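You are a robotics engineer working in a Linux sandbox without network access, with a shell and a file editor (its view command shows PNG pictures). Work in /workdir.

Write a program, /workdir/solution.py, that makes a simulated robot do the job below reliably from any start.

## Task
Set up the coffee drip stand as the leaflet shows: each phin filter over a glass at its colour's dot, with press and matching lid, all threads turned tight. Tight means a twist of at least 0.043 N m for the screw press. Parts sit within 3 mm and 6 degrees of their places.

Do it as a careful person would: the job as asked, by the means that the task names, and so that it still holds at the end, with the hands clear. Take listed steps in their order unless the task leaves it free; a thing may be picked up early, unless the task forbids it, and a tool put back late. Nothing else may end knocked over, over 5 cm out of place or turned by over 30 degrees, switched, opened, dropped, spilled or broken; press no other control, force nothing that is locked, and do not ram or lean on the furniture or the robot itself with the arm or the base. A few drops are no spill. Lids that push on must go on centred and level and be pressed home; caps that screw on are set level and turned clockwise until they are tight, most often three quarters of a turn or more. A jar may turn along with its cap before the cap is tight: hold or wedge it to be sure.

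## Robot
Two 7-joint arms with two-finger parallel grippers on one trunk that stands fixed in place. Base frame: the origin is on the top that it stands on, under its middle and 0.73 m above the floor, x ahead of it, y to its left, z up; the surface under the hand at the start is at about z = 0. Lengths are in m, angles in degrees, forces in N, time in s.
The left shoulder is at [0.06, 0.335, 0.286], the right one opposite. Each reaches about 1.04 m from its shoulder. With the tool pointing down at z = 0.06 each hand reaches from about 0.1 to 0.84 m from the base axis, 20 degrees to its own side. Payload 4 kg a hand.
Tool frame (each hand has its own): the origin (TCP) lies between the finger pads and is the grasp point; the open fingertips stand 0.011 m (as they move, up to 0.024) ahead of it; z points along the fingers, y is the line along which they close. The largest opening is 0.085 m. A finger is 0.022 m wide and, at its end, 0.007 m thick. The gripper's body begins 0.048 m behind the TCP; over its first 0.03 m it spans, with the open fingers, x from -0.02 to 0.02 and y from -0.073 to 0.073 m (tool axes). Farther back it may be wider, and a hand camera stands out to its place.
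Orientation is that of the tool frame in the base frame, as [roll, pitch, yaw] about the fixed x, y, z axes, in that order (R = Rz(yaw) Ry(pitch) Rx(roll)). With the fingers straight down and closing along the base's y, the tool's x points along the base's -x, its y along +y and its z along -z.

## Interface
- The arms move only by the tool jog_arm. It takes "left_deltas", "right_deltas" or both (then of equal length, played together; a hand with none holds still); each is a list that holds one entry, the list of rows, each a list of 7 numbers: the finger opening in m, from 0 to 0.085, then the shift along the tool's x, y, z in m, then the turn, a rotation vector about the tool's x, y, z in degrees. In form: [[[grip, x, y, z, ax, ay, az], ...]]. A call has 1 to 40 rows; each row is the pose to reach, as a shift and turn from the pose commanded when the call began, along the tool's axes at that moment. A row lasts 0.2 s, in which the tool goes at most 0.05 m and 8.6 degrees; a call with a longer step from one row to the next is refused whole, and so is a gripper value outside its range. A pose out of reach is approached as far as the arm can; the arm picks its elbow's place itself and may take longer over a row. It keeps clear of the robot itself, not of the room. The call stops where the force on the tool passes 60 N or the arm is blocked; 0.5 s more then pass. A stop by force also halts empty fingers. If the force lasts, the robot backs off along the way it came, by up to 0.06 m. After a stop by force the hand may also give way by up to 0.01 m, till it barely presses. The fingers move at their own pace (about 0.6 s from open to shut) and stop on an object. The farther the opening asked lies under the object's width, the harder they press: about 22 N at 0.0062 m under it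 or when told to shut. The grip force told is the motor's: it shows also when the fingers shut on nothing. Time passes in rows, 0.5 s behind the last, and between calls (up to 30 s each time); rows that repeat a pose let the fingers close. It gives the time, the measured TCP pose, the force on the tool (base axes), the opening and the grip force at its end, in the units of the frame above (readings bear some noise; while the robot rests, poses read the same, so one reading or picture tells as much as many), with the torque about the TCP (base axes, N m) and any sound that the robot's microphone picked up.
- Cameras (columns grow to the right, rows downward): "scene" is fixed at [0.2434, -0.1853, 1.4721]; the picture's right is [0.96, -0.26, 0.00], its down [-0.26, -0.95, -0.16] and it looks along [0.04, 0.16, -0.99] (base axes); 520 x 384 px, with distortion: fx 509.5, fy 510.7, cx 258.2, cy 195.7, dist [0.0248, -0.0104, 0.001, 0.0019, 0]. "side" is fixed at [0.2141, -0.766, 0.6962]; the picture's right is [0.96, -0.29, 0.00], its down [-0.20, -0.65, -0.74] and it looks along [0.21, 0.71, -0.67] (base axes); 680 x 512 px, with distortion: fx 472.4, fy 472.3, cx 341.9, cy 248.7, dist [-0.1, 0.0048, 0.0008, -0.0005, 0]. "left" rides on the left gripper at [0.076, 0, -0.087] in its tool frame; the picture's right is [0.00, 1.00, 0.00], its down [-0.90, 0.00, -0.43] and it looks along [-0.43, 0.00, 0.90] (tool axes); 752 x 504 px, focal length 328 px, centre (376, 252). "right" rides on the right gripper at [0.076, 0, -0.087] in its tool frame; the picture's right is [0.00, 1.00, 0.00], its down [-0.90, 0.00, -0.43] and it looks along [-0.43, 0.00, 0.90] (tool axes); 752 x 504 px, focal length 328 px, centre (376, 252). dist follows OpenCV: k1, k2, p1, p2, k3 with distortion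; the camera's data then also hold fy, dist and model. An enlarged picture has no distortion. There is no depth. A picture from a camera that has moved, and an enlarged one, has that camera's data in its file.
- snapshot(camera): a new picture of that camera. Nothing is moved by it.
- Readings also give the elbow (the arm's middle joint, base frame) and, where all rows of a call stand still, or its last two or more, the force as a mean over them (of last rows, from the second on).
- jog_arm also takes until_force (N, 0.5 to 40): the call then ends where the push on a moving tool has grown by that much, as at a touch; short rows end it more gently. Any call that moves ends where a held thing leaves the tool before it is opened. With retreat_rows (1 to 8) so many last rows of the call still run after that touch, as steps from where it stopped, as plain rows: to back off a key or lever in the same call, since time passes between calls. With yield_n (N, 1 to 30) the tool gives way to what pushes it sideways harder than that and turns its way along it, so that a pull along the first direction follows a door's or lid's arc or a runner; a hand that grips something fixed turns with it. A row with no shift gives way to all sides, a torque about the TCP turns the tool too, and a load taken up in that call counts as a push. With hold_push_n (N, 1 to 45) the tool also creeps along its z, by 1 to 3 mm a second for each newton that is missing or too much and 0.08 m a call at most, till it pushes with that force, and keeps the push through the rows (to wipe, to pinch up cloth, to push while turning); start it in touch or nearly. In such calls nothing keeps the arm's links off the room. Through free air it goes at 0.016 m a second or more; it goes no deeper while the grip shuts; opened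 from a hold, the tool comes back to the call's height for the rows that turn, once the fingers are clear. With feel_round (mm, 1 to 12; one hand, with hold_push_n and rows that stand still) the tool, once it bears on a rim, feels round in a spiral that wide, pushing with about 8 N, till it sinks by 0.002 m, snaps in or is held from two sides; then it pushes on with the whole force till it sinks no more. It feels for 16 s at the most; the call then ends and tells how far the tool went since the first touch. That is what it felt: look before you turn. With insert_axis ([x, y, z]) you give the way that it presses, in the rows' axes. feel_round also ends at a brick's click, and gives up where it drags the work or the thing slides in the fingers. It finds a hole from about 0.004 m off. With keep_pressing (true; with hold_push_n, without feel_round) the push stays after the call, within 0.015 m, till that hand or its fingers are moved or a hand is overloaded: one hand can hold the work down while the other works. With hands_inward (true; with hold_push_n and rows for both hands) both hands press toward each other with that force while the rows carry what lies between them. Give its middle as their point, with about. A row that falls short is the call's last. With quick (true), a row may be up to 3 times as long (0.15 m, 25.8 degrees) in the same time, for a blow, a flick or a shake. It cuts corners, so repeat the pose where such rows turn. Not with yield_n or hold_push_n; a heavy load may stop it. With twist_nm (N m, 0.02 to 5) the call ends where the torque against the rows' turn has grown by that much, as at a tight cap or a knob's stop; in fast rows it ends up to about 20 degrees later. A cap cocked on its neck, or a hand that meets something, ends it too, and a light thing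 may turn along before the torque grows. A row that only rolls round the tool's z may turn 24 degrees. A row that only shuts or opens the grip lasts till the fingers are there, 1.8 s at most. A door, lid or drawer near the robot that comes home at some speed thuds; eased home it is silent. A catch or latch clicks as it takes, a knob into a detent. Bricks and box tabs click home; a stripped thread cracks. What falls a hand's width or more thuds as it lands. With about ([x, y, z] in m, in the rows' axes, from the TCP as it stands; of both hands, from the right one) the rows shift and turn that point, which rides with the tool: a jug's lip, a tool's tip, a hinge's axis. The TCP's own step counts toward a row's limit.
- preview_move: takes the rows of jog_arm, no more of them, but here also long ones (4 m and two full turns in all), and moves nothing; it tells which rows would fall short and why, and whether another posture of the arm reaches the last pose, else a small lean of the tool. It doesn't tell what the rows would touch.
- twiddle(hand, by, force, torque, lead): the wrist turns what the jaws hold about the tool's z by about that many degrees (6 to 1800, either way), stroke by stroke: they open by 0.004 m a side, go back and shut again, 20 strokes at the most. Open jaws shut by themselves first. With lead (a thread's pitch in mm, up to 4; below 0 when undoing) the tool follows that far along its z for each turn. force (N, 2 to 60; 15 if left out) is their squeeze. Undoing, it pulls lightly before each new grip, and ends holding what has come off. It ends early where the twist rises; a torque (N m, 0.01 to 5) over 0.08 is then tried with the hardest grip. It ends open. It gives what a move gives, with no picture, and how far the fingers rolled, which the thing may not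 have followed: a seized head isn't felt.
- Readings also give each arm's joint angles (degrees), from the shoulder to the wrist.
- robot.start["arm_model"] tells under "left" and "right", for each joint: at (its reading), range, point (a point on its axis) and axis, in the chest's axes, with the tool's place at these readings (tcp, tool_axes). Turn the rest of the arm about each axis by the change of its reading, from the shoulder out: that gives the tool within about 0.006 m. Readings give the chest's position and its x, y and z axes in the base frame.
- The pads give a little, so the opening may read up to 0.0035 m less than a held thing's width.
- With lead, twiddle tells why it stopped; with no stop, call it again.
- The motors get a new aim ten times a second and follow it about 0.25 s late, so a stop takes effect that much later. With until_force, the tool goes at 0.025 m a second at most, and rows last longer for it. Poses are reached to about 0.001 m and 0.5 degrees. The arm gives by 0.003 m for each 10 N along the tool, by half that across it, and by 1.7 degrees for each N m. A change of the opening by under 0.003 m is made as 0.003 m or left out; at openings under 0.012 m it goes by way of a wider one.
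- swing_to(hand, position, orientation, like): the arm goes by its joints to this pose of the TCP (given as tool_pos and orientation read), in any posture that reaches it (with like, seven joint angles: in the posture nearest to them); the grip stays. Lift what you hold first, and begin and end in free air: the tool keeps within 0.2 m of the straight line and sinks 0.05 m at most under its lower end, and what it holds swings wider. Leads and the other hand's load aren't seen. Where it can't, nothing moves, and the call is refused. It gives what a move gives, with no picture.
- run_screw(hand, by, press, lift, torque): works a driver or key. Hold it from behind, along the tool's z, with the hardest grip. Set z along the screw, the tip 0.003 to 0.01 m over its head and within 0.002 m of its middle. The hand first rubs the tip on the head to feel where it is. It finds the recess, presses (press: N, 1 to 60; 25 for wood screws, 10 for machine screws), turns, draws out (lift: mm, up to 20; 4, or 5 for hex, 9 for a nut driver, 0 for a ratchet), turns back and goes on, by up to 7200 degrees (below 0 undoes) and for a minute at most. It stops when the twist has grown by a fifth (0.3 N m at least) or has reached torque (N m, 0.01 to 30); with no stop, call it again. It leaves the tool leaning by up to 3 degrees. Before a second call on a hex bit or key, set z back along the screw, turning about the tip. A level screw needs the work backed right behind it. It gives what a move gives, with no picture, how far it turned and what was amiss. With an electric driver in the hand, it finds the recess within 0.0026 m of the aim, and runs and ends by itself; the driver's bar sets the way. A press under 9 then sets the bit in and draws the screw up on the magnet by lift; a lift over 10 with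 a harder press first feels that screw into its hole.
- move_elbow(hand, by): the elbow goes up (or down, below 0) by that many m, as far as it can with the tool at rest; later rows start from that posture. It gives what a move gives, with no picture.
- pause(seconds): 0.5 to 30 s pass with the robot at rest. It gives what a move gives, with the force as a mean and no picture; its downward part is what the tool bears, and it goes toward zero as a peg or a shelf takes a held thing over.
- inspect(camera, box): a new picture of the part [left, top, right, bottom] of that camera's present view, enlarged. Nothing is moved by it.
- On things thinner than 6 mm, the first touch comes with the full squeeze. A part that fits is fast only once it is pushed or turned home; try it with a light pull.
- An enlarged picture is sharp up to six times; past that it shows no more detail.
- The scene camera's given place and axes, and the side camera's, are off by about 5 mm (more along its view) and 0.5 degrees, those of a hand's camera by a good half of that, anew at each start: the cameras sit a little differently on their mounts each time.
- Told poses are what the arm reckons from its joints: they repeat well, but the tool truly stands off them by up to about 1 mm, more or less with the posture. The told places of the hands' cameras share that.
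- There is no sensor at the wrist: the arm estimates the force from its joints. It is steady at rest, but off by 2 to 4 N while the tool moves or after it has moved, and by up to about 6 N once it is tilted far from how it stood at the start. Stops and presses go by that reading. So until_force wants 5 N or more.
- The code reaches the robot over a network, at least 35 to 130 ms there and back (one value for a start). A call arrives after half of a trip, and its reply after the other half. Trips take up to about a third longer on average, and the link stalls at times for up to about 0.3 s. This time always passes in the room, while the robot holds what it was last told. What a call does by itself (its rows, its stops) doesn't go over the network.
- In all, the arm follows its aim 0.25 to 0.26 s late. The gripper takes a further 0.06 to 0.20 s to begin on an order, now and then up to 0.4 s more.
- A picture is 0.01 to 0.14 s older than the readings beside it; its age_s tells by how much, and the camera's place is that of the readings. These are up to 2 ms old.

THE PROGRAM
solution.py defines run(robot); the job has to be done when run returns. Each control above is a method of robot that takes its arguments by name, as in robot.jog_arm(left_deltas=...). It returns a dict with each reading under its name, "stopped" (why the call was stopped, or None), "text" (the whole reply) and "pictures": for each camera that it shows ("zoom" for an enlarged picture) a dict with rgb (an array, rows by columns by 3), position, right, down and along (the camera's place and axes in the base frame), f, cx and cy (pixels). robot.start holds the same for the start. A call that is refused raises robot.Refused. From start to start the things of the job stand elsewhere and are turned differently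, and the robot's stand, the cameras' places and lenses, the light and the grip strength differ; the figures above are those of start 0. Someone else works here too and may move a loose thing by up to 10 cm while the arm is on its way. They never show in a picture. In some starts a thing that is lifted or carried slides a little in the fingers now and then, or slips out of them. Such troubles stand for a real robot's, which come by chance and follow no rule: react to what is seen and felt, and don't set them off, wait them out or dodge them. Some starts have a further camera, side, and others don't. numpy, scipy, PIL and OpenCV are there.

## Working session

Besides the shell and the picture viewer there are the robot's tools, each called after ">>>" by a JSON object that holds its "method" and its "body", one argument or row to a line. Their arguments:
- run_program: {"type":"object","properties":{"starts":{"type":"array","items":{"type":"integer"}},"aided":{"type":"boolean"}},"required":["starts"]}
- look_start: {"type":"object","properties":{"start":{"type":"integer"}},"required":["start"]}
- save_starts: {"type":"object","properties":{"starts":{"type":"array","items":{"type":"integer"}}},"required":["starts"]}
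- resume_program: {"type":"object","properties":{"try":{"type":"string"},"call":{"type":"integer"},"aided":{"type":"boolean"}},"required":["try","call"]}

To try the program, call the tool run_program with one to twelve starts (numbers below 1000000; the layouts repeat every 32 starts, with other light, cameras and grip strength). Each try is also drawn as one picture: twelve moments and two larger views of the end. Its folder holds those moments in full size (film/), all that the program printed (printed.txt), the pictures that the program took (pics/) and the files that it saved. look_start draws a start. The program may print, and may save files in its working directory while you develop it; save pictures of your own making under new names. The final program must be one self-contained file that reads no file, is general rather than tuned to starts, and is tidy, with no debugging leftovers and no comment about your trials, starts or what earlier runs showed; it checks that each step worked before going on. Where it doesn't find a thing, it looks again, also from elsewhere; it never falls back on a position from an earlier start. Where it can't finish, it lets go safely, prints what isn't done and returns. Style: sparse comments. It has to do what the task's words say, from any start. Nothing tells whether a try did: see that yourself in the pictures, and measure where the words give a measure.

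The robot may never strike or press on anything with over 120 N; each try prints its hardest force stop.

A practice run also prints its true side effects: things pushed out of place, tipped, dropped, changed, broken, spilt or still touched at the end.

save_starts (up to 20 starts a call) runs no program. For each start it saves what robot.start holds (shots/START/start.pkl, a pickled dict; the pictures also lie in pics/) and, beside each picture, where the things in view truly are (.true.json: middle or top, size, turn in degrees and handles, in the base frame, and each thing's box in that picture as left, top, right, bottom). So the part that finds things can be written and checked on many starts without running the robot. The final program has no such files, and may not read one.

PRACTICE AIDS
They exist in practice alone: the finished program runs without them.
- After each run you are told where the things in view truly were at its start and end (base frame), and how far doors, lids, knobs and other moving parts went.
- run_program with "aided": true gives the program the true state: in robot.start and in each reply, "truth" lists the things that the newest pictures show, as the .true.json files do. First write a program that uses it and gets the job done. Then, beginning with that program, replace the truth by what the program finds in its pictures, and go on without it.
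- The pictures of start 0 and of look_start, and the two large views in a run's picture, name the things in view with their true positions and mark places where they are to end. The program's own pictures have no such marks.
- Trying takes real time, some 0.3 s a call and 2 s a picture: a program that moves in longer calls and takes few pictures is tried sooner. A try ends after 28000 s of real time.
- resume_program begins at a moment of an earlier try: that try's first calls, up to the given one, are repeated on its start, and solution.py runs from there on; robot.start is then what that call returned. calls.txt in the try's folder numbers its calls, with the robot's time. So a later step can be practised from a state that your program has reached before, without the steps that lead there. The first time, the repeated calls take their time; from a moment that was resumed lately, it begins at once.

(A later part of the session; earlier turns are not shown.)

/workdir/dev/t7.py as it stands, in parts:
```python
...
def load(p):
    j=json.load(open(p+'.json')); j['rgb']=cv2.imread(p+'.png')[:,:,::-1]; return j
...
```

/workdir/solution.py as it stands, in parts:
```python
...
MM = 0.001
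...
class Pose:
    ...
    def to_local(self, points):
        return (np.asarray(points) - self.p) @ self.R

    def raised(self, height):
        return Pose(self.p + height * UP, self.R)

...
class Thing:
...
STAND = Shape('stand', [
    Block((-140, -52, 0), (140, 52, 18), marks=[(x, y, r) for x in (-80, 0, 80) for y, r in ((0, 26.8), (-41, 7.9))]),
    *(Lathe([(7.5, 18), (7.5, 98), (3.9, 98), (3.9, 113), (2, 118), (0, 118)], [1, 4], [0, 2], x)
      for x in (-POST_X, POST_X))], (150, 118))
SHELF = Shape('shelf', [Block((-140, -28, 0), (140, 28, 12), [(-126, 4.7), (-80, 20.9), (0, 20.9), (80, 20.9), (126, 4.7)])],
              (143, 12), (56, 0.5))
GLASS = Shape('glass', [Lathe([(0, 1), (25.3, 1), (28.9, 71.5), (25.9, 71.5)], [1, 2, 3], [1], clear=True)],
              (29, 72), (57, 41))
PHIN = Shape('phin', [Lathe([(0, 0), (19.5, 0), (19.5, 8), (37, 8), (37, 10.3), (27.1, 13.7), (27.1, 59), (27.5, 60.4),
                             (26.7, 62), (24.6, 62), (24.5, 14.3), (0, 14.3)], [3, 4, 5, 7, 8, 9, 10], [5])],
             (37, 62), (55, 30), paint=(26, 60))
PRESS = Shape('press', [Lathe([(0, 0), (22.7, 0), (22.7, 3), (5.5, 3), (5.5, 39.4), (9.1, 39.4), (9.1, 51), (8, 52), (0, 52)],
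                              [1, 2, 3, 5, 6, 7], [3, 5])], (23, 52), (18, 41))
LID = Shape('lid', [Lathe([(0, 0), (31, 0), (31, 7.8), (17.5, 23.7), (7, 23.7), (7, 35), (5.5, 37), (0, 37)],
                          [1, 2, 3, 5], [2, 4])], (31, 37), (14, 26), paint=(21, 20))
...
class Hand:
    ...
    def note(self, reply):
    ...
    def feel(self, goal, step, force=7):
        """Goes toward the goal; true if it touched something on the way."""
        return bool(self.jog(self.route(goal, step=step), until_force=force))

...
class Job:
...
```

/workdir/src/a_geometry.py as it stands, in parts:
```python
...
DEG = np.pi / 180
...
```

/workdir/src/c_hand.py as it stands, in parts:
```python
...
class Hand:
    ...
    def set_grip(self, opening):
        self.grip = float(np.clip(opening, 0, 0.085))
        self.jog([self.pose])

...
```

>>> {"method": "run_program", "body": {
  "starts": [0],
  "aided": true
}}

```text
start 0: the program ran to its end; ended at 231 s after 168 calls; force stops 0; side effects: ph press1 is still touched; picture: runs/008_start0/film.png
truly, at the start (base frame, m): drip stand middle [0.318, 0.079, 0.059], turned -152.0 degrees; filter shelf middle [0.294, -0.381, 0.021], turned -4.0 degrees; drip glass middle [0.208, -0.196, 0.042], turned -94.0 degrees; gold phin middle [0.355, 0.304, 0.037], turned -90.0 degrees; gold phin lid middle [0.462, 0.434, 0.025], turned -90.0 degrees; drip glass middle [0.308, -0.204, 0.042], turned -94.0 degrees; red phin middle [0.462, 0.304, 0.037], turned -90.0 degrees; red phin lid middle [0.248, 0.434, 0.025], turned -90.0 degrees; drip glass middle [0.407, -0.212, 0.042], turned -94.0 degrees; blue phin middle [0.248, 0.304, 0.037], turned -90.0 degrees; blue phin lid middle [0.355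, 0.434, 0.025], turned -90.0 degrees; screw press middle [0.201, -0.283, 0.032], turned -94.0 degrees; screw press middle [0.301, -0.29, 0.032], turned -94.0 degrees; screw press middle [0.401, -0.298, 0.032], turned -94.0 degrees; table chilli sauce bottle flip cap middle [0.43, 0.699, 0.177], turned to -0.0 degrees (shut 0.0, open 150.0); table chilli sauce bottle middle [0.43, 0.7, 0.091], turned 20.0 degrees
truly, at the end (base frame, m): drip stand middle [0.318, 0.079, 0.059], turned -152.0 degrees; filter shelf middle [0.318, 0.08, 0.104], turned 28.0 degrees; drip glass middle [0.388, 0.117, 0.049], turned -108.0 degrees; gold phin middle [0.389, 0.118, 0.131], turned -122.0 degrees; gold phin lid middle [0.462, 0.434, 0.025], turned -90.0 degrees; drip glass middle [0.318, 0.079, 0.049], turned -63.0 degrees; red phin middle [0.319, 0.08, 0.131], turned -107.0 degrees; red phin lid middle [0.248, 0.434, 0.025], turned -90.0 degrees; drip glass middle [0.247, 0.041, 0.049], turned -63.0 degrees; blue phin middle [0.247, 0.043, 0.131], turned 178.0 degrees; blue phin lid middle [0.355, 0.434, 0.025], turned -90.0 degrees; screw press middle [0.201, -0.283, 0.032], turned -94.0 degrees; screw press middle [0.319, 0.08, 0.191], turned -48.0 degrees; screw press middle [0.401, -0.298, 0.032], turned -94.0 degrees; table chilli sauce bottle middle [0.43, 0.7, 0.091], turned 20.0 degrees; phin tray middle [0.355, 0.389, 0.007], turned -90.0 degrees
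truly, parts that move: table chilli sauce bottle flip cap turns from 0 (shut) to 150 (open) degrees: -0 at the start, -0 to -0 on the way, -0 at the end
 0.52] [ 0.1 -1.7  1.8]
  after 0.96 0.69 [80.34  0.55 13.35] 0.3073573091134219
pick shelf right 0.9423973 [ 0.29 -0.38  0.01] 0.4041491212961419 [ 33.6  29.   60.2 135.  -33.1  42.6  48. ]
  down False [ 0.04  0.16 -0.32] [ 1.9 -1.8 -0.3]
  shut 0.0562 [ 1.1 -1.1  1.2]
place shelf 0.98 0.24 held [ 0.32  1.23 20.69] change [-0.22  1.03 -0.27] [-0.09 -0.07  0.11] support [-0.49 -0.01 -0.11] [ 83.9  44.8  52.   85.4 -36.6  75.7   1.7]
  above [ 0.76 -0.54 22.7 ] [ 1.8 -1.5 -1.2]
  down True [-0.24  0.26 -0.3 ] [ 1.3 -1.7 -0.2]
  after 0.98 0.96 [ 0.5   0.02 97.15] 0.35073188117691634
pick gold phin left 0.83976185 [0.36 0.3  0.01] 0.2075190913379275 [-15.6  16.7 -25.1 127.6  11.6  37.8 -17.8]
  down False [-0.08 -0.47 -0.5 ] [ 0.9 -0.3  0.2]
  shut 0.055 [0.7 1.  0. ]
place gold phin 0.84 0.92 held [ 0.01 -0.39 49.21] change [-0.25 -0.41  0.34] [ 0.17 -0.02  0.  ] support [1.01 2.1  0.44] [  5.3  25.4 -37.8 107.7  18.8  53.3 -19.8]
  above [-0.18  0.1  11.63] [ 2.   1.3 -2.4]
  down True [ 0.52  0.2  -0.47] [1.  0.1 2. ]
  after 0.85 0.85 [-80.98   0.09   3.37] 0.24244186608647825
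pick red phin left 0.84218097 [0.46 0.3  0.01] 0.27452208284873547 [-14.5  28.4 -24.8 108.5  15.8  46.7 -18.5]
  down False [-0.02  0.19 -0.32] [2.4 1.  0.8]
  shut 0.055 [2.3 1.9 1.3]
place red phin 0.85 0.87 held [-0.11 -0.15 49.54] change [-0.26 -0.3  -0.01] [ 0.09 -0.04  0.  ] support [ 0.56 -0.17  0.16] [ 14.2  21.7 -38.2 112.8  16.5  51.2 -43.6]
  above [ 0.65 -0.27 11.71] [ 1.  -0.4 -0.2]
  down True [ 0.55 -0.37 -0.99] [ 1.3 -0.3  0. ]
  after 0.85 0.93 [-1.45  0.62  3.72] 0.31015918756871586
pick blue phin left 0.82383424 [0.25 0.3  0.01] 0.3222877293386223 [-15.1  16.6 -30.2 132.2  11.   49.4  -8.5]
  down False [ 0.08 -0.25  0.13] [1.1 0.2 0.3]
  shut 0.0538 [1.2 0.2 0.5]
place blue phin 0.83 0.86 held [10.62 -0.04 48.24] change [-0.93  0.28  0.03] [-0.14 -0.04  0.04] support [1.12 0.59 0.08] [ 30.3  32.9 -52.  106.4  33.7  71.3  10. ]
  above [-0.22 -0.42 10.85] [1.1 0.3 1.2]
  down True [-0.32 -0.92  0.05] [1.6 0.7 1.5]
  after 0.89 0.57 [80.37  0.09  3.8 ] 0.09806391189375148
pick press right 0.8869253 [ 0.3  -0.29  0.01] 0.185597703893413 [ 64.   17.3  67.8 138.3 -26.3  38.3  35. ]
  down False [-0.25 -0.59  0.42] [ 0.1 -2.7 -0.8]
  shut 0.0175 [ 0.8 -2.5 -0.3]
place press 0.86 0.76 held [-0.59 -0.26 65.18] change [-0.69  0.22 -0.3 ] [1.15 0.03 0.01] support [-0.52 -1.21 -0.02] [ 83.6  30.1  41.9  85.1 -20.9  72.   18.6]
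  above [ 0.31  0.48 34.52] [ 0.2 -1.6 -0.2]
```

View /workdir/runs/008_start0/film.png

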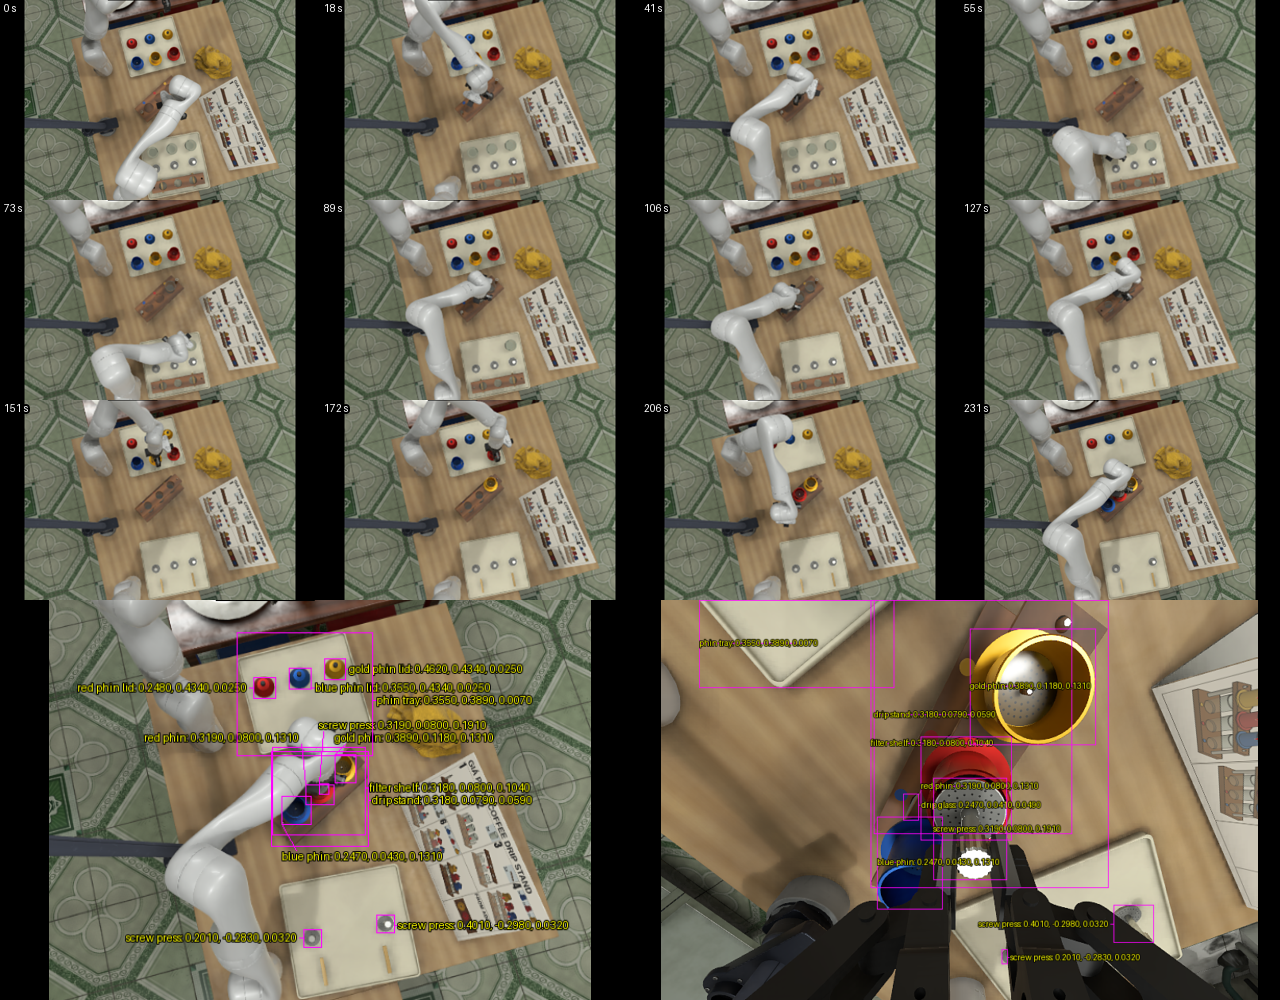

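```bash
cd /workdir; ls runs/008_start0 runs/008_start0/film runs/008_start0/pics | head -150; tail -5 runs/008_start0/calls.txt
```

```text
runs/008_start0:
calls.txt
film
film.png
pics
printed.txt
solution.py
state.pkl

runs/008_start0/film:
00_0s.png
01_18s.png
02_41s.png
03_55s.png
04_73s.png
05_89s.png
06_106s.png
07_127s.png
08_151s.png
09_172s.png
10_206s.png
11_231s.png

runs/008_start0/pics:
000_left.json
000_left.png
000_right.json
000_right.png
000_scene.json
000_scene.png
000_side.json
000_side.png
004_left.json
004_left.png
007_left.json
007_left.png
009_left.json
009_left.png
012_left.json
012_left.png
014_left.json
014_left.png
017_left.json
017_left.png
021_right.json
021_right.png
023_right.json
023_right.png
025_right.json
025_right.png
028_right.json
028_right.png
030_right.json
030_right.png
032_right.json
032_right.png
035_zoom.json
035_zoom.png
045_zoom.json
045_zoom.png
054_zoom.json
054_zoom.png
057_zoom.json
057_zoom.png
066_right.json
066_right.png
076_zoom.json
076_zoom.png
079_zoom.json
079_zoom.png
088_right.json
088_right.png
098_zoom.json
098_zoom.png
100_right.json
100_right.png
110_right.json
110_right.png
119_right.json
119_right.png
123_zoom.json
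123_zoom.png
132_zoom.json
132_zoom.png
141_zoom.json
141_zoom.png
143_zoom.json
143_zoom.png
152_left.json
152_left.png
161_zoom.json
161_zoom.png
163_zoom.json
163_zoom.png
172_zoom.json
172_zoom.png
181_zoom.json
181_zoom.png
184_zoom.json
184_zoom.png
193_zoom.json
193_zoom.png
164 227.4 s inspect
165 228.3 s jog_arm
166 229.1 s jog_arm
167 229.8 s jog_arm
168 230.6 s jog_arm
```

```bash
cd /workdir; cat > src/y_res.py <<'EOF'

import pickle
np.set_printoptions(precision=2, suppress=True, linewidth=200)
SH={s.name:s for s in (STAND,SHELF,GLASS,PHIN,PRESS,LID)}
def restore(robot,state):
    if 'arm_model' not in robot.start:
        robot.start['arm_model']=ARM
    job=Job(robot)
    job.things=[Thing(SH[n],Pose(p,R),c) for n,c,p,R in state['things']]
    job.stand=job.things[0]
    for h,(p,R,g,l,held) in zip(job.hands,state['hands']):
        h.mount=Pose(p,R);h.grip=g
        if l: h.load=job.things[l];h.held=Pose(*held)
    return job
def truth(robot,hand='right',names=('press','red phin','shelf','stand')):
    r=robot.snapshot(camera=hand)
    for t in r['truth']:
        if any(t['name'].endswith(n) for n in names) and t['centre'][2]>0.055:
            print('      ',t['name'],np.array(t['centre'])*1000,t['yaw'],t['foot_top_z'],{k:v for k,v in t.items() if k not in('name','centre','yaw','foot_top_z','box','size')})
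EOF
cat > dev/build.py <<'EOF'
import sys,pickle,numpy as np
# build.py driver [state.pkl]
src=''.join(open(f'/workdir/src/{n}.py').read() for n in('a_geometry','b_vision','c_hand','d_job'))
if len(sys.argv)>2:
    st=pickle.load(open(sys.argv[2],'rb'))
    def plain(x):
        if isinstance(x,np.ndarray): return x.tolist()
        if isinstance(x,dict): return {k:plain(v) for k,v in x.items()}
        if isinstance(x,(list,tuple)): return [plain(v) for v in x]
        if isinstance(x,np.generic): return x.item()
        return x
    s0=pickle.load(open('/workdir/shots/0/start.pkl','rb'))
    src+=f'\nSTATE={plain(st)!r}\nARM={plain(s0["arm_model"])!r}\n'+open('/workdir/src/y_res.py').read()
if sys.argv[1]!='-': src+=open(f'/workdir/src/{sys.argv[1]}.py').read()
open('/workdir/solution.py','w').write(src)
EOF
cat > src/z_exp3.py <<'EOF'
def run(robot):
    print(robot.start.keys())
    job=restore(robot,STATE); h=job.right
    truth(robot)
    phin=[t for t in job.things if str(t)=='red phin'][0]
    def rel(): return phin.pose.to_local(h.load.pose.p)/MM
    print(rel())
    t=h.feel(h.pose.raised(-0.05),1.5*MM,6); print(t,rel(),h.force,h.torque)
    truth(robot)
    for k in range(6):
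        r=h.note(robot.twiddle(hand='right',by=120,force=10,torque=0.06,lead=1.0)); print(r['text'][:0],r['stopped'],rel(),h.force,h.torque,h.opening)
        print([l for l in r['text'].split('\n') if not l.startswith(('left','right','chest'))])
        truth(robot)
EOF
python3 dev/build.py z_exp3 runs/008_start0/state.pkl
```

```text
(no output)
```

>>> {"method": "resume_program", "body": {
  "try": "008_start0",
  "call": 168,
  "aided": true
}}

```text
start 0: the program ran to its end; ended at 326 s after 15 calls; force stops 0; side effects: none; picture: runs/009_start0/film.png
truly, at the start (base frame, m): drip stand middle [0.318, 0.079, 0.059], turned -152.0 degrees; filter shelf middle [0.294, -0.381, 0.021], turned -4.0 degrees; drip glass middle [0.208, -0.196, 0.042], turned -94.0 degrees; gold phin middle [0.355, 0.304, 0.037], turned -90.0 degrees; gold phin lid middle [0.462, 0.434, 0.025], turned -90.0 degrees; drip glass middle [0.308, -0.204, 0.042], turned -94.0 degrees; red phin middle [0.462, 0.304, 0.037], turned -90.0 degrees; red phin lid middle [0.248, 0.434, 0.025], turned -90.0 degrees; drip glass middle [0.407, -0.212, 0.042], turned -94.0 degrees; blue phin middle [0.248, 0.304, 0.037], turned -90.0 degrees; blue phin lid middle [0.355, 0.434, 0.025], turned -90.0 degrees; screw press middle [0.201, -0.283, 0.032], turned -94.0 degrees; screw press middle [0.301, -0.29, 0.032], turned -94.0 degrees; screw press middle [0.401, -0.298, 0.032], turned -94.0 degrees; table chilli sauce bottle flip cap middle [0.43, 0.699, 0.177], turned to -0.0 degrees (shut 0.0, open 150.0); table chilli sauce bottle middle [0.43, 0.7, 0.091], turned 20.0 degrees
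truly, at the end (base frame, m): drip stand middle [0.318, 0.079, 0.059], turned -152.0 degrees; filter shelf middle [0.318, 0.08, 0.104], turned 28.0 degrees; drip glass middle [0.388, 0.117, 0.049], turned -108.0 degrees; gold phin middle [0.389, 0.118, 0.131], turned -122.0 degrees; gold phin lid middle [0.462, 0.434, 0.025], turned -90.0 degrees; drip glass middle [0.318, 0.079, 0.049], turned -63.0 degrees; red phin middle [0.317, 0.081, 0.131], turned -27.0 degrees; red phin lid middle [0.248, 0.434, 0.025], turned -90.0 degrees; drip glass middle [0.247, 0.041, 0.049], turned -63.0 degrees; blue phin middle [0.247, 0.043, 0.131], turned 178.0 degrees; blue phin lid middle [0.355, 0.434, 0.025], turned -90.0 degrees; screw press middle [0.201, -0.283, 0.032], turned -94.0 degrees; screw press middle [0.317, 0.081, 0.154], turned -48.0 degrees; screw press middle [0.401, -0.298, 0.032], turned -94.0 degrees; table chilli sauce bottle flip cap middle [0.43, 0.699, 0.177], turned to -0.0 degrees (shut 0.0, open 150.0); table chilli sauce bottle middle [0.43, 0.7, 0.091], turned 20.0 degrees
truly, parts that move: table chilli sauce bottle flip cap turns from 0 (shut) to 150 (open) degrees: -0 at the start, -0 to -0 on the way, -0 at the end
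 104.] 28.0 [0.098, 0.11] {'tilt': 0}
       red phin [319.  80. 131.] -107.0 [0.1, 0.162] {'tilt': 0}
       screw press [319.  81. 155.] -48.0 [0.129, 0.181] {'tilt': 0}
 None [-0.25 -1.93 28.52] [ 2.9 -1.6  0.3] [ 0.2   0.5  -0.04] 0.0265
['t: 244.8', 'fingers rolled: 120.0', 'strokes: 2']
       drip stand [318.  79.  59.] -152.0 [0.0, 0.118] {'tilt': 0}
       filter shelf [318.  80. 104.] 28.0 [0.098, 0.11] {'tilt': 0}
       red phin [319.  81. 131.] -155.0 [0.1, 0.162] {'tilt': 0}
       screw press [319.  81. 155.] -167.0 [0.129, 0.181] {'tilt': 0}
 None [-0.23 -1.02 28.52] [ 2.8 -2.6 -0.3] [ 0.39  0.45 -0.02] 0.0265
['t: 260.9', 'fingers rolled: 120.0', 'strokes: 3']
       drip stand [318.  79.  59.] -152.0 [0.0, 0.118] {'tilt': 0}
       filter shelf [318.  80. 104.] 28.0 [0.098, 0.11] {'tilt': 0}
       red phin [319.  80. 131.] 138.0 [0.1, 0.162] {'tilt': 0}
       screw press [319.  80. 155.] 72.0 [0.129, 0.181] {'tilt': 0}
 None [ 0.34 -1.69 28.82] [ 2.  -1.6 -1.3] [ 0.23  0.33 -0.09] 0.0265
['t: 277.0', 'fingers rolled: 120.0', 'strokes: 3']
       drip stand [318.  79.  59.] -152.0 [0.0, 0.118] {'tilt': 0}
       filter shelf [318.  80. 104.] 28.0 [0.098, 0.11] {'tilt': 0}
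       red phin [318.  81. 131.] 99.0 [0.1, 0.162] {'tilt': 0}
       screw press [318.  81. 154.] -47.0 [0.128, 0.18] {'tilt': 0}
 None [ 1.13 -1.72 29.92] [ 0.9 -1.3 -1.4] [ 0.18 -0.07  0.11] 0.0265
['t: 293.5', 'fingers rolled: 120.0', 'strokes: 3']
       drip stand [318.  79.  59.] -152.0 [0.0, 0.118] {'tilt': 0}
       filter shelf [318.  80. 104.] 28.0 [0.098, 0.11] {'tilt': 0}
       red phin [317.  81. 131.] 53.0 [0.1, 0.162] {'tilt': 0}
       screw press [317.  81. 154.] -167.0 [0.128, 0.18] {'tilt': 0}
 None [ 0.67 -1.13 30.33] [ 0.5 -1.9 -0.3] [0.28 0.09 0.09] 0.0265
['t: 309.3', 'fingers rolled: 120.0', 'strokes: 3']
       drip stand [318.  79.  59.] -152.0 [0.0, 0.118] {'tilt': 0}
       filter shelf [318.  80. 104.] 28.0 [0.098, 0.11] {'tilt': 0}
       red phin [317.  81. 131.] 17.0 [0.1, 0.162] {'tilt': 0}
       screw press [317.  81. 154.] 73.0 [0.128, 0.18] {'tilt': 0}
 None [ 0.87 -0.8  30.94] [ 0.7 -3.1 -0.3] [0.37 0.16 0.01] 0.0265
['t: 325.5', 'fingers rolled: 120.0', 'strokes: 3']
       drip stand [318.  79.  59.] -152.0 [0.0, 0.118] {'tilt': 0}
       filter shelf [318.  80. 104.] 28.0 [0.098, 0.11] {'tilt': 0}
       red phin [317.  81. 131.] -27.0 [0.1, 0.162] {'tilt': 0}
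       screw press [317.  81. 154.] -48.0 [0.128, 0.18] {'tilt': 0}
```

```bash
cd /workdir; cat > src/z_exp3.py <<'EOF'
def run(robot):
    job=restore(robot,STATE); h=job.right
    phin=[t for t in job.things if str(t)=='red phin'][0]
    press=h.load
    def rel(): return phin.pose.to_local((h.pose@h.held).p)/MM
    t=h.feel(h.pose.raised(-0.05),1.5*MM,6); print(t,rel(),h.force,h.torque)
    N=('press','red phin')
    truth(robot,names=N)
    def roll(by,step,**kw):
        n=int(np.ceil(abs(by)/step))
        r=h.note(robot.jog_arm(right_deltas=[[[h.grip,0,0,0,0,0,by*k/n] for k in range(1,n+1)]],**kw))
        print(r['t'],'roll',by,r['stopped'],rel(),h.force,h.torque,h.opening,h.joints[6]/DEG,[l for l in r['text'].split('\n') if not l.startswith(('left','right','chest','t:'))])
        return r
    h.load=None
    roll(0.01,1,hold_push_n=8)
    for k in range(6):
        s=np.sign(1)
        for j in range(2 if k else 1):
            r=roll(110,20,hold_push_n=8,twist_nm=0.1)
            truth(robot,names=N)
        h.set_grip(0.025)
        roll(-220,24)
        h.set_grip(0)
EOF
python3 dev/build.py z_exp3 runs/008_start0/state.pkl
```

```text
(no output)
```

>>> {"method": "resume_program", "body": {
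  "try": "008_start0",
  "call": 168,
  "aided": true
}}

```text
start 0: the program ran to its end; ended at 300 s after 43 calls; force stops 0; side effects: ph press1 is still touched; picture: runs/010_start0/film.png
truly, at the start (base frame, m): drip stand middle [0.318, 0.079, 0.059], turned -152.0 degrees; filter shelf middle [0.294, -0.381, 0.021], turned -4.0 degrees; drip glass middle [0.208, -0.196, 0.042], turned -94.0 degrees; gold phin middle [0.355, 0.304, 0.037], turned -90.0 degrees; gold phin lid middle [0.462, 0.434, 0.025], turned -90.0 degrees; drip glass middle [0.308, -0.204, 0.042], turned -94.0 degrees; red phin middle [0.462, 0.304, 0.037], turned -90.0 degrees; red phin lid middle [0.248, 0.434, 0.025], turned -90.0 degrees; drip glass middle [0.407, -0.212, 0.042], turned -94.0 degrees; blue phin middle [0.248, 0.304, 0.037], turned -90.0 degrees; blue phin lid middle [0.355, 0.434, 0.025], turned -90.0 degrees; screw press middle [0.201, -0.283, 0.032], turned -94.0 degrees; screw press middle [0.301, -0.29, 0.032], turned -94.0 degrees; screw press middle [0.401, -0.298, 0.032], turned -94.0 degrees; table chilli sauce bottle flip cap middle [0.43, 0.699, 0.177], turned to -0.0 degrees (shut 0.0, open 150.0); table chilli sauce bottle middle [0.43, 0.7, 0.091], turned 20.0 degrees
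truly, at the end (base frame, m): drip stand middle [0.318, 0.079, 0.059], turned -152.0 degrees; filter shelf middle [0.318, 0.08, 0.104], turned 28.0 degrees; drip glass middle [0.388, 0.117, 0.049], turned -108.0 degrees; gold phin middle [0.389, 0.119, 0.131], turned -122.0 degrees; gold phin lid middle [0.462, 0.434, 0.025], turned -90.0 degrees; drip glass middle [0.318, 0.079, 0.049], turned -63.0 degrees; red phin middle [0.317, 0.081, 0.131], turned 88.0 degrees; red phin lid middle [0.248, 0.434, 0.025], turned -90.0 degrees; drip glass middle [0.247, 0.041, 0.049], turned -63.0 degrees; blue phin middle [0.247, 0.043, 0.131], turned 178.0 degrees; blue phin lid middle [0.355, 0.434, 0.025], turned -90.0 degrees; screw press middle [0.201, -0.283, 0.032], turned -94.0 degrees; screw press middle [0.317, 0.08, 0.153], turned -178.0 degrees; screw press middle [0.401, -0.298, 0.032], turned -94.0 degrees; phin tray middle [0.355, 0.389, 0.007], turned -90.0 degrees; tea cup middle [0.23, 0.758, 0.041], turned 176.0 degrees
truly, parts that move: table chilli sauce bottle flip cap turns from 0 (shut) to 150 (open) degrees: -0 at the start, -0 to -0 on the way, -0 at the end
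0.128, 0.18] {'tilt': 0}
279.9 roll 110 stopped in row 2 (right hand): the torque grew by the amount asked; the commanded pose is now the measured one [-2.54 -0.48 15.35] [ 1.3 -0.7  0.6] [0.11 0.22 0.19] 0.0172 45.8 ['stopped in row 2 (right hand): the torque grew by the amount asked; the commanded pose is now the measured one']
       red phin [319.  81. 131.] 74.0 [0.1, 0.162] {'tilt': 0}
       screw press [319.  81. 154.] -78.0 [0.127, 0.18] {'tilt': 0}
284.7 roll -220 None [-1.51 -1.75 15.32] [ 1.1 -0.4 -1. ] [ 0.06  0.22 -0.03] 0.025 175.8 []
288.3 roll 110 stopped in row 4 (right hand): the torque grew by the amount asked; the commanded pose is now the measured one [-1.67 -1.91 15.43] [ 0.4 -2.4  0.9] [0.47 0.09 0.05] 0.0175 117.8 ['stopped in row 4 (right hand): the torque grew by the amount asked; the commanded pose is now the measured one']
       red phin [319.  81. 131.] 78.0 [0.1, 0.163] {'tilt': 0}
       screw press [319.  81. 154.] -136.0 [0.127, 0.18] {'tilt': 1}
290.3 roll 110 stopped in row 3 (right hand): the torque grew by the amount asked; the commanded pose is now the measured one [-1.09 -1.86 15.23] [ 1.5 -3.6  0.3] [ 0.7   0.34 -0.02] 0.0175 81.4 ['stopped in row 3 (right hand): the torque grew by the amount asked; the commanded pose is now the measured one']
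       red phin [319.  81. 131.] 79.0 [0.1, 0.163] {'tilt': 1}
       screw press [319.  81. 153.] -174.0 [0.127, 0.18] {'tilt': 1}
293.9 roll -220 None [ 0.21 -2.38 15.51] [ 2.2 -1.8  0.6] [0.37 0.35 0.05] 0.025 175.5 []
295.8 roll 110 stopped in row 1 (right hand): the torque grew by the amount asked; the commanded pose is now the measured one [ 0.3  -2.14 15.51] [ 0.5 -1.9  1.6] [0.29 0.15 0.02] 0.0175 173.1 ['stopped in row 1 (right hand): the torque grew by the amount asked; the commanded pose is now the measured one']
       red phin [318.  81. 131.] 86.0 [0.1, 0.162] {'tilt': 0}
       screw press [318.  81. 153.] -170.0 [0.127, 0.179] {'tilt': 0}
297.0 roll 110 stopped in row 1 (right hand): the torque grew by the amount asked; the commanded pose is now the measured one [ 0.07 -2.3  15.41] [ 2.  -1.5  1.2] [0.18 0.36 0.06] 0.0175 165.9 ['stopped in row 1 (right hand): the torque grew by the amount asked; the commanded pose is now the measured one']
       red phin [318.  81. 131.] 88.0 [0.1, 0.162] {'tilt': 0}
       screw press [318.  81. 153.] -178.0 [0.127, 0.179] {'tilt': 0}
299.2 roll -220 None [ 1.71 -1.31 15.92] [ 3.1 -1.   2.3] [0.18 0.53 0.1 ] 0.025 175.3 []
```

```bash
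cd /workdir; cat runs/010_start0/printed.txt
```

```text
True [-0.32 -0.65 28.92] [ 1.1 -2.   0.7] [0.34 0.29 0.22]
       red phin [319.  80. 131.] -107.0 [0.1, 0.162] {'tilt': 0}
       screw press [319.  81. 155.] -48.0 [0.129, 0.181] {'tilt': 0}
237.5 roll 0.01 None [-0.32 -0.65 28.92] [ 0.3 -3.1  6.1] [0.3  0.31 0.23] 0.0172 18.7 []
240.9 roll 110 None [-0.91 -1.38 28.22] [ 1.4 -2.5  8. ] [ 0.19  0.57 -0.1 ] 0.0172 -77.5 []
       red phin [319.  80. 131.] -107.0 [0.1, 0.162] {'tilt': 0}
       screw press [319.  80. 155.] -157.0 [0.128, 0.181] {'tilt': 0}
246.4 roll -220 None [-2.16 -0.49 25.14] [ 1.8 -3.1 -0.2] [0.37 0.17 0.12] 0.0257 66.3 []
253.1 roll 110 None [-0.   -1.47 23.62] [-0.2 -4.3  8.7] [0.26 0.33 0.12] 0.0179 -27.9 []
       red phin [319.  81. 131.] -108.0 [0.1, 0.163] {'tilt': 1}
       screw press [319.  81. 154.] 93.0 [0.128, 0.181] {'tilt': 1}
256.6 roll 110 None [-0.57 -1.62 22.92] [-1.1 -3.4  5.2] [-0.01  0.04  0.09] 0.0175 -120.9 []
       red phin [319.  81. 131.] -108.0 [0.1, 0.162] {'tilt': 0}
       screw press [319.  81. 154.] -17.0 [0.128, 0.18] {'tilt': 0}
262.4 roll -220 None [-1.87 -0.71 17.94] [ 0.2 -1.1  0.3] [ 0.19 -0.11  0.16] 0.0254 62.1 []
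266.8 roll 110 None [-0.06 -1.16 18.41] [ 1.4 -2.1  8.2] [0.14 0.45 0.11] 0.0175 -33.6 []
       red phin [319.  81. 131.] -108.0 [0.1, 0.163] {'tilt': 1}
       screw press [319.  81. 154.] -128.0 [0.128, 0.18] {'tilt': 1}
270.6 roll 110 None [-0.4  -1.84 17.91] [ 0.2 -3.8  6.4] [0.35 0.2  0.05] 0.0175 -125.80000000000001 []
       red phin [319.  81. 131.] -108.0 [0.1, 0.162] {'tilt': 0}
       screw press [319.  81. 154.] 121.0 [0.128, 0.18] {'tilt': 0}
276.0 roll -220 None [-2.19 -1.72 15.44] [ 1.2 -2.4  2.8] [ 0.35  0.19 -0.02] 0.0254 62.6 []
278.4 roll 110 stopped in row 1 (right hand): the torque grew by the amount asked; the commanded pose is now the measured one [-2.63 -1.3  15.44] [ 1.6 -2.4  0.8] [0.49 0.31 0.14] 0.0172 57.79999999999999 ['stopped in row 1 (right hand): the torque grew by the amount asked; the commanded pose is now the measured one']
       red phin [319.  81. 131.] 72.0 [0.1, 0.162] {'tilt': 0}
       screw press [319.  81. 154.] -65.0 [0.128, 0.18] {'tilt': 0}
279.9 roll 110 stopped in row 2 (right hand): the torque grew by the amount asked; the commanded pose is now the measured one [-2.54 -0.48 15.35] [ 1.3 -0.7  0.6] [0.11 0.22 0.19] 0.0172 45.8 ['stopped in row 2 (right hand): the torque grew by the amount asked; the commanded pose is now the measured one']
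       red phin [319.  81. 131.] 74.0 [0.1, 0.162] {'tilt': 0}
       screw press [319.  81. 154.] -78.0 [0.127, 0.18] {'tilt': 0}
284.7 roll -220 None [-1.51 -1.75 15.32] [ 1.1 -0.4 -1. ] [ 0.06  0.22 -0.03] 0.025 175.8 []
288.3 roll 110 stopped in row 4 (right hand): the torque grew by the amount asked; the commanded pose is now the measured one [-1.67 -1.91 15.43] [ 0.4 -2.4  0.9] [0.47 0.09 0.05] 0.0175 117.8 ['stopped in row 4 (right hand): the torque grew by the amount asked; the commanded pose is now the measured one']
       red phin [319.  81. 131.] 78.0 [0.1, 0.163] {'tilt': 0}
       screw press [319.  81. 154.] -136.0 [0.127, 0.18] {'tilt': 1}
290.3 roll 110 stopped in row 3 (right hand): the torque grew by the amount asked; the commanded pose is now the measured one [-1.09 -1.86 15.23] [ 1.5 -3.6  0.3] [ 0.7   0.34 -0.02] 0.0175 81.4 ['stopped in row 3 (right hand): the torque grew by the amount asked; the commanded pose is now the measured one']
       red phin [319.  81. 131.] 79.0 [0.1, 0.163] {'tilt': 1}
       screw press [319.  81. 153.] -174.0 [0.127, 0.18] {'tilt': 1}
293.9 roll -220 None [ 0.21 -2.38 15.51] [ 2.2 -1.8  0.6] [0.37 0.35 0.05] 0.025 175.5 []
295.8 roll 110 stopped in row 1 (right hand): the torque grew by the amount asked; the commanded pose is now the measured one [ 0.3  -2.14 15.51] [ 0.5 -1.9  1.6] [0.29 0.15 0.02] 0.0175 173.1 ['stopped in row 1 (right hand): the torque grew by the amount asked; the commanded pose is now the measured one']
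       red phin [318.  81. 131.] 86.0 [0.1, 0.162] {'tilt': 0}
       screw press [318.  81. 153.] -170.0 [0.127, 0.179] {'tilt': 0}
297.0 roll 110 stopped in row 1 (right hand): the torque grew by the amount asked; the commanded pose is now the measured one [ 0.07 -2.3  15.41] [ 2.  -1.5  1.2] [0.18 0.36 0.06] 0.0175 165.9 ['stopped in row 1 (right hand): the torque grew by the amount asked; the commanded pose is now the measured one']
       red phin [318.  81. 131.] 88.0 [0.1, 0.162] {'tilt': 0}
       screw press [318.  81. 153.] -178.0 [0.127, 0.179] {'tilt': 0}
299.2 roll -220 None [ 1.71 -1.31 15.92] [ 3.1 -1.   2.3] [0.18 0.53 0.1 ] 0.025 175.3 []
```

```bash
cd /workdir; cat > src/z_exp3.py <<'EOF'
def run(robot):
    job=restore(robot,STATE); h=job.right
    phin=[t for t in job.things if str(t)=='red phin'][0]
    press=h.load
    def rel(): return phin.pose.to_local((h.pose@h.held).p)/MM
    t=h.feel(h.pose.raised(-0.05),1.5*MM,6); print(t,rel(),h.force,h.torque)
    N=('press','red phin')
    truth(robot,names=N)
    def roll(by,step,**kw):
        n=int(np.ceil(abs(by)/step))
        r=h.note(robot.jog_arm(right_deltas=[[[h.grip,0,0,0,0,0,by*k/n] for k in range(1,n+1)]],**kw))
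        print(r['t'],'roll',round(by),rel(),h.force,h.torque,h.opening,h.joints[6]/DEG,[l[:60] for l in r['text'].split('\n') if not l.startswith(('left','right','chest','t:'))])
        return r
    h.load=None
    stops=0
    for k in range(14):
        r=roll(0.01,1,hold_push_n=8)
        z=h.pose.p[2]
        r=roll((h.joints[6]/DEG+140),20,hold_push_n=8,twist_nm=0.06)
        print('    sank',(z-h.pose.p[2])/MM)
        truth(robot,names=N)
        stops+=bool(r['stopped'])
        if stops>3: break
        z=h.pose.p[2]
        h.note(robot.jog_arm(right_deltas=[[[0,0,0,-0.002,0,0,0],[0.025,0,0,-0.002,0,0,0],[0.025,0,0,-0.002,0,0,0]]]))
        print('    open',(z-h.pose.p[2])/MM)
        h.grip=0.025
        roll(h.joints[6]/DEG-140,24)
        h.set_grip(0)
EOF
python3 dev/build.py z_exp3 runs/008_start0/state.pkl
```

```text
(no output)
```

>>> {"method": "resume_program", "body": {
  "try": "008_start0",
  "call": 168,
  "aided": true
}}

```text
start 0: the program ran to its end; ended at 344 s after 59 calls; force stops 0; side effects: ph press1 is still touched; picture: runs/011_start0/film.png
truly, at the start (base frame, m): drip stand middle [0.318, 0.079, 0.059], turned -152.0 degrees; filter shelf middle [0.294, -0.381, 0.021], turned -4.0 degrees; drip glass middle [0.208, -0.196, 0.042], turned -94.0 degrees; gold phin middle [0.355, 0.304, 0.037], turned -90.0 degrees; gold phin lid middle [0.462, 0.434, 0.025], turned -90.0 degrees; drip glass middle [0.308, -0.204, 0.042], turned -94.0 degrees; red phin middle [0.462, 0.304, 0.037], turned -90.0 degrees; red phin lid middle [0.248, 0.434, 0.025], turned -90.0 degrees; drip glass middle [0.407, -0.212, 0.042], turned -94.0 degrees; blue phin middle [0.248, 0.304, 0.037], turned -90.0 degrees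; blue phin lid middle [0.355, 0.434, 0.025], turned -90.0 degrees; screw press middle [0.201, -0.283, 0.032], turned -94.0 degrees; screw press middle [0.301, -0.29, 0.032], turned -94.0 degrees; screw press middle [0.401, -0.298, 0.032], turned -94.0 degrees; table chilli sauce bottle flip cap middle [0.43, 0.699, 0.177], turned to -0.0 degrees (shut 0.0, open 150.0); table chilli sauce bottle middle [0.43, 0.7, 0.091], turned 20.0 degrees
truly, at the end (base frame, m): drip stand middle [0.318, 0.08, 0.059], turned -152.0 degrees; filter shelf middle [0.318, 0.08, 0.104], turned 28.0 degrees; drip glass middle [0.388, 0.117, 0.049], turned -108.0 degrees; gold phin middle [0.389, 0.119, 0.131], turned -122.0 degrees; gold phin lid middle [0.462, 0.434, 0.025], turned -90.0 degrees; drip glass middle [0.318, 0.079, 0.049], turned -63.0 degrees; red phin middle [0.318, 0.081, 0.131], turned 107.0 degrees; red phin lid middle [0.248, 0.434, 0.025], turned -90.0 degrees; drip glass middle [0.247, 0.041, 0.049], turned -63.0 degrees; blue phin middle [0.247, 0.043, 0.131], turned 178.0 degrees; blue phin lid middle [0.355, 0.434, 0.025], turned -90.0 degrees; screw press middle [0.201, -0.283, 0.032], turned -94.0 degrees; screw press middle [0.318, 0.081, 0.152], turned -174.0 degrees; screw press middle [0.401, -0.298, 0.032], turned -94.0 degrees; phin tray middle [0.355, 0.389, 0.007], turned -90.0 degrees; tea cup middle [0.23, 0.758, 0.041], turned 176.0 degrees
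truly, parts that move: table chilli sauce bottle flip cap turns from 0 (shut) to 150 (open) degrees: -0 at the start, -0 to -0 on the way, -0 at the end
d phin [319.  81. 131.] -106.0 [0.1, 0.162] {'tilt': 0}
       screw press [319.  81. 153.] 155.0 [0.127, 0.179] {'tilt': 0}
    open 2.1000000000000183
298.2 roll -243 [-0.34 -1.17 16.33] [ 1.6 -3.6  0.6] [0.38 0.4  0.01] 0.0254 106.2 []
300.0 roll 0 [-0.89 -1.12 16.44] [ 0.8 -3.1  5.7] [0.21 0.36 0.06] 0.0175 105.9 []
301.1 roll 246 [-1.1  -0.92 16.44] [ 0.8 -2.7  0.5] [0.42 0.14 0.16] 0.0175 98.6 ['stopped in row 1 (right hand): the torque grew by the amount']
    sank 0.0
       red phin [319.  81. 131.] -104.0 [0.1, 0.162] {'tilt': 0}
       screw press [319.  81. 153.] 147.0 [0.127, 0.179] {'tilt': 0}
    open -2.2999999999999963
303.8 roll -41 [-0.04 -1.37 18.73] [ 1.3 -2.8 -0.5] [ 0.6   0.31 -0.07] 0.0254 136.5 []
305.7 roll 0 [-0.38 -1.74 18.52] [ 0.3 -4.   5.3] [ 0.53  0.46 -0.03] 0.0175 136.6 []
306.8 roll 277 [-0.38 -1.95 18.53] [ 1.  -2.2  0.4] [0.36 0.15 0.04] 0.0175 129.5 ['stopped in row 1 (right hand): the torque grew by the amount']
    sank 0.0
       red phin [318.  81. 131.] -102.0 [0.1, 0.163] {'tilt': 1}
       screw press [318.  81. 153.] 139.0 [0.127, 0.179] {'tilt': 1}
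    open -2.1000000000000183
309.0 roll -10 [ 0.03 -2.19 20.83] [ 1.6 -1.2  0.5] [0.19 0.26 0.15] 0.0254 139.1 []
310.8 roll 0 [ 0.12 -2.16 20.53] [ 1.4 -2.3  6.2] [0.16 0.29 0.14] 0.0175 139.1 []
319.7 roll 279 [ 0.36 -2.01 19.41] [-0.4 -2.3  8.7] [0.2  0.08 0.1 ] 0.0175 -102.4 []
    sank 1.0999999999999899
       red phin [318.  81. 131.] -103.0 [0.1, 0.162] {'tilt': 0}
       screw press [318.  81. 152.] -139.0 [0.126, 0.178] {'tilt': 0}
    open 2.0000000000000018
325.7 roll -242 [ 0.17 -1.47 16.93] [ 1.1 -1.7 -0.8] [0.4  0.24 0.11] 0.0254 104.3 []
327.6 roll 0 [-0.15 -1.78 17.13] [ 1.2 -3.6  5.8] [0.29 0.25 0.16] 0.0175 104.3 []
334.6 roll 244 [ 0.47 -2.04 15.71] [ 0.2 -4.   8. ] [0.28 0.36 0.1 ] 0.0175 -105.7 []
    sank 1.4000000000000123
       red phin [318.  81. 131.] -103.0 [0.1, 0.162] {'tilt': 0}
       screw press [318.  81. 152.] -21.0 [0.126, 0.178] {'tilt': 0}
    open 1.0999999999999899
341.0 roll -246 [-1.15 -2.33 15.34] [ 1.1 -1.1  4.2] [ 0.3   0.12 -0.1 ] 0.0246 106.0 []
343.5 roll 0 [-0.22 -1.31 14.13] [-0.2 -2.7  6. ] [ 0.34  0.22 -0.02] 0.0175 106.0 []
344.3 roll 246 [-0.22 -1.25 14.13] [ 0.6 -1.5  0.4] [0.21 0.16 0.06] 0.0175 104.5 ['stopped in row 1 (right hand): the torque grew by the amount']
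    sank 0.0
       red phin [318.  81. 131.] 107.0 [0.1, 0.162] {'tilt': 0}
       screw press [318.  81. 152.] -174.0 [0.126, 0.178] {'tilt': 0}
```

```bash
cd /workdir; cat runs/011_start0/printed.txt
```

```text
True [-0.32 -0.65 28.92] [ 1.1 -2.   0.7] [0.34 0.29 0.22]
       red phin [319.  80. 131.] -107.0 [0.1, 0.162] {'tilt': 0}
       screw press [319.  81. 155.] -48.0 [0.129, 0.181] {'tilt': 0}
237.5 roll 0 [-0.32 -0.65 28.92] [ 0.3 -3.1  6.2] [0.29 0.31 0.23] 0.0172 18.7 []
242.2 roll 159 [-1.18 -1.41 28.03] [-1.6 -3.3  7.9] [ 0.3  -0.02  0.15] 0.0175 -120.09999999999998 []
    sank 0.9000000000000119
       red phin [319.  80. 131.] -107.0 [0.1, 0.162] {'tilt': 0}
       screw press [319.  80. 154.] 154.0 [0.128, 0.18] {'tilt': 0}
    open 2.0999999999999908
247.8 roll -260 [-1.42 -0.19 26.74] [ 0.7 -2.   0.2] [0.3  0.04 0.17] 0.0257 55.6 []
249.6 roll 0 [-1.41 -0.07 26.45] [ 0.7 -3.2  5.6] [0.24 0.12 0.14] 0.0179 55.6 []
256.3 roll 196 [-0.58 -1.55 25.21] [ 0.2 -5.7  8. ] [0.32 0.35 0.15] 0.0179 -110.8 []
    sank 1.2000000000000066
       red phin [319.  81. 131.] -108.0 [0.1, 0.162] {'tilt': 0}
       screw press [319.  81. 154.] -43.0 [0.128, 0.18] {'tilt': 0}
    open 3.0999999999999917
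262.2 roll -251 [-1.61 -0.75 22.74] [ 0.1 -1.6  0.5] [ 0.25 -0.02  0.06] 0.025 106.5 []
264.2 roll 0 [-1.21 -1.03 22.44] [ 0.  -2.3  6.3] [0.23 0.02 0.16] 0.0175 106.3 []
271.1 roll 246 [-0.93 -1.54 21.41] [-1.  -5.3  6.9] [0.32 0.09 0.1 ] 0.0172 -105.5 []
    sank 1.0000000000000009
       red phin [319.  81. 131.] -108.0 [0.1, 0.162] {'tilt': 0}
       screw press [319.  81. 153.] 72.0 [0.127, 0.179] {'tilt': 0}
    open 2.2000000000000073
277.0 roll -246 [-1.42 -1.12 19.04] [ 2.7 -0.6  0.6] [0.1  0.38 0.06] 0.0254 106.3 []
279.0 roll 0 [-1.42 -1.09 18.44] [ 1.3 -1.3  6.3] [ 0.02  0.23 -0.01] 0.0175 105.8 []
279.9 roll 246 [-1.29 -1.32 18.44] [ 1.3 -0.4  0.6] [0.16 0.28 0.18] 0.0175 105.1 ['stopped in row 1 (right hand): the torque grew by the amount']
    sank 0.0
       red phin [319.  81. 131.] -106.0 [0.1, 0.162] {'tilt': 0}
       screw press [319.  81. 153.] 71.0 [0.127, 0.18] {'tilt': 0}
    open -2.3999999999999853
282.5 roll -35 [-0.91 -1.42 20.53] [-0.1 -1.6 -0.8] [0.18 0.01 0.14] 0.0254 136.9 []
284.5 roll 0 [-0.83 -1.34 20.43] [ 0.7 -2.8  5. ] [0.25 0.19 0.16] 0.0179 136.7 []
292.2 roll 277 [-0.34 -1.78 18.81] [ 0.  -3.5  6.6] [0.22 0.11 0.08] 0.0175 -102.9 []
    sank 1.5999999999999903
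       red phin [319.  81. 131.] -106.0 [0.1, 0.162] {'tilt': 0}
       screw press [319.  81. 153.] 155.0 [0.127, 0.179] {'tilt': 0}
    open 2.1000000000000183
298.2 roll -243 [-0.34 -1.17 16.33] [ 1.6 -3.6  0.6] [0.38 0.4  0.01] 0.0254 106.2 []
300.0 roll 0 [-0.89 -1.12 16.44] [ 0.8 -3.1  5.7] [0.21 0.36 0.06] 0.0175 105.9 []
301.1 roll 246 [-1.1  -0.92 16.44] [ 0.8 -2.7  0.5] [0.42 0.14 0.16] 0.0175 98.6 ['stopped in row 1 (right hand): the torque grew by the amount']
    sank 0.0
       red phin [319.  81. 131.] -104.0 [0.1, 0.162] {'tilt': 0}
       screw press [319.  81. 153.] 147.0 [0.127, 0.179] {'tilt': 0}
    open -2.2999999999999963
303.8 roll -41 [-0.04 -1.37 18.73] [ 1.3 -2.8 -0.5] [ 0.6   0.31 -0.07] 0.0254 136.5 []
305.7 roll 0 [-0.38 -1.74 18.52] [ 0.3 -4.   5.3] [ 0.53  0.46 -0.03] 0.0175 136.6 []
306.8 roll 277 [-0.38 -1.95 18.53] [ 1.  -2.2  0.4] [0.36 0.15 0.04] 0.0175 129.5 ['stopped in row 1 (right hand): the torque grew by the amount']
    sank 0.0
       red phin [318.  81. 131.] -102.0 [0.1, 0.163] {'tilt': 1}
       screw press [318.  81. 153.] 139.0 [0.127, 0.179] {'tilt': 1}
    open -2.1000000000000183
309.0 roll -10 [ 0.03 -2.19 20.83] [ 1.6 -1.2  0.5] [0.19 0.26 0.15] 0.0254 139.1 []
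310.8 roll 0 [ 0.12 -2.16 20.53] [ 1.4 -2.3  6.2] [0.16 0.29 0.14] 0.0175 139.1 []
319.7 roll 279 [ 0.36 -2.01 19.41] [-0.4 -2.3  8.7] [0.2  0.08 0.1 ] 0.0175 -102.4 []
    sank 1.0999999999999899
       red phin [318.  81. 131.] -103.0 [0.1, 0.162] {'tilt': 0}
       screw press [318.  81. 152.] -139.0 [0.126, 0.178] {'tilt': 0}
    open 2.0000000000000018
325.7 roll -242 [ 0.17 -1.47 16.93] [ 1.1 -1.7 -0.8] [0.4  0.24 0.11] 0.0254 104.3 []
327.6 roll 0 [-0.15 -1.78 17.13] [ 1.2 -3.6  5.8] [0.29 0.25 0.16] 0.0175 104.3 []
334.6 roll 244 [ 0.47 -2.04 15.71] [ 0.2 -4.   8. ] [0.28 0.36 0.1 ] 0.0175 -105.7 []
    sank 1.4000000000000123
       red phin [318.  81. 131.] -103.0 [0.1, 0.162] {'tilt': 0}
       screw press [318.  81. 152.] -21.0 [0.126, 0.178] {'tilt': 0}
    open 1.0999999999999899
341.0 roll -246 [-1.15 -2.33 15.34] [ 1.1 -1.1  4.2] [ 0.3   0.12 -0.1 ] 0.0246 106.0 []
343.5 roll 0 [-0.22 -1.31 14.13] [-0.2 -2.7  6. ] [ 0.34  0.22 -0.02] 0.0175 106.0 []
344.3 roll 246 [-0.22 -1.25 14.13] [ 0.6 -1.5  0.4] [0.21 0.16 0.06] 0.0175 104.5 ['stopped in row 1 (right hand): the torque grew by the amount']
    sank 0.0
       red phin [318.  81. 131.] 107.0 [0.1, 0.162] {'tilt': 0}
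       screw press [318.  81. 152.] -174.0 [0.126, 0.178] {'tilt': 0}
```

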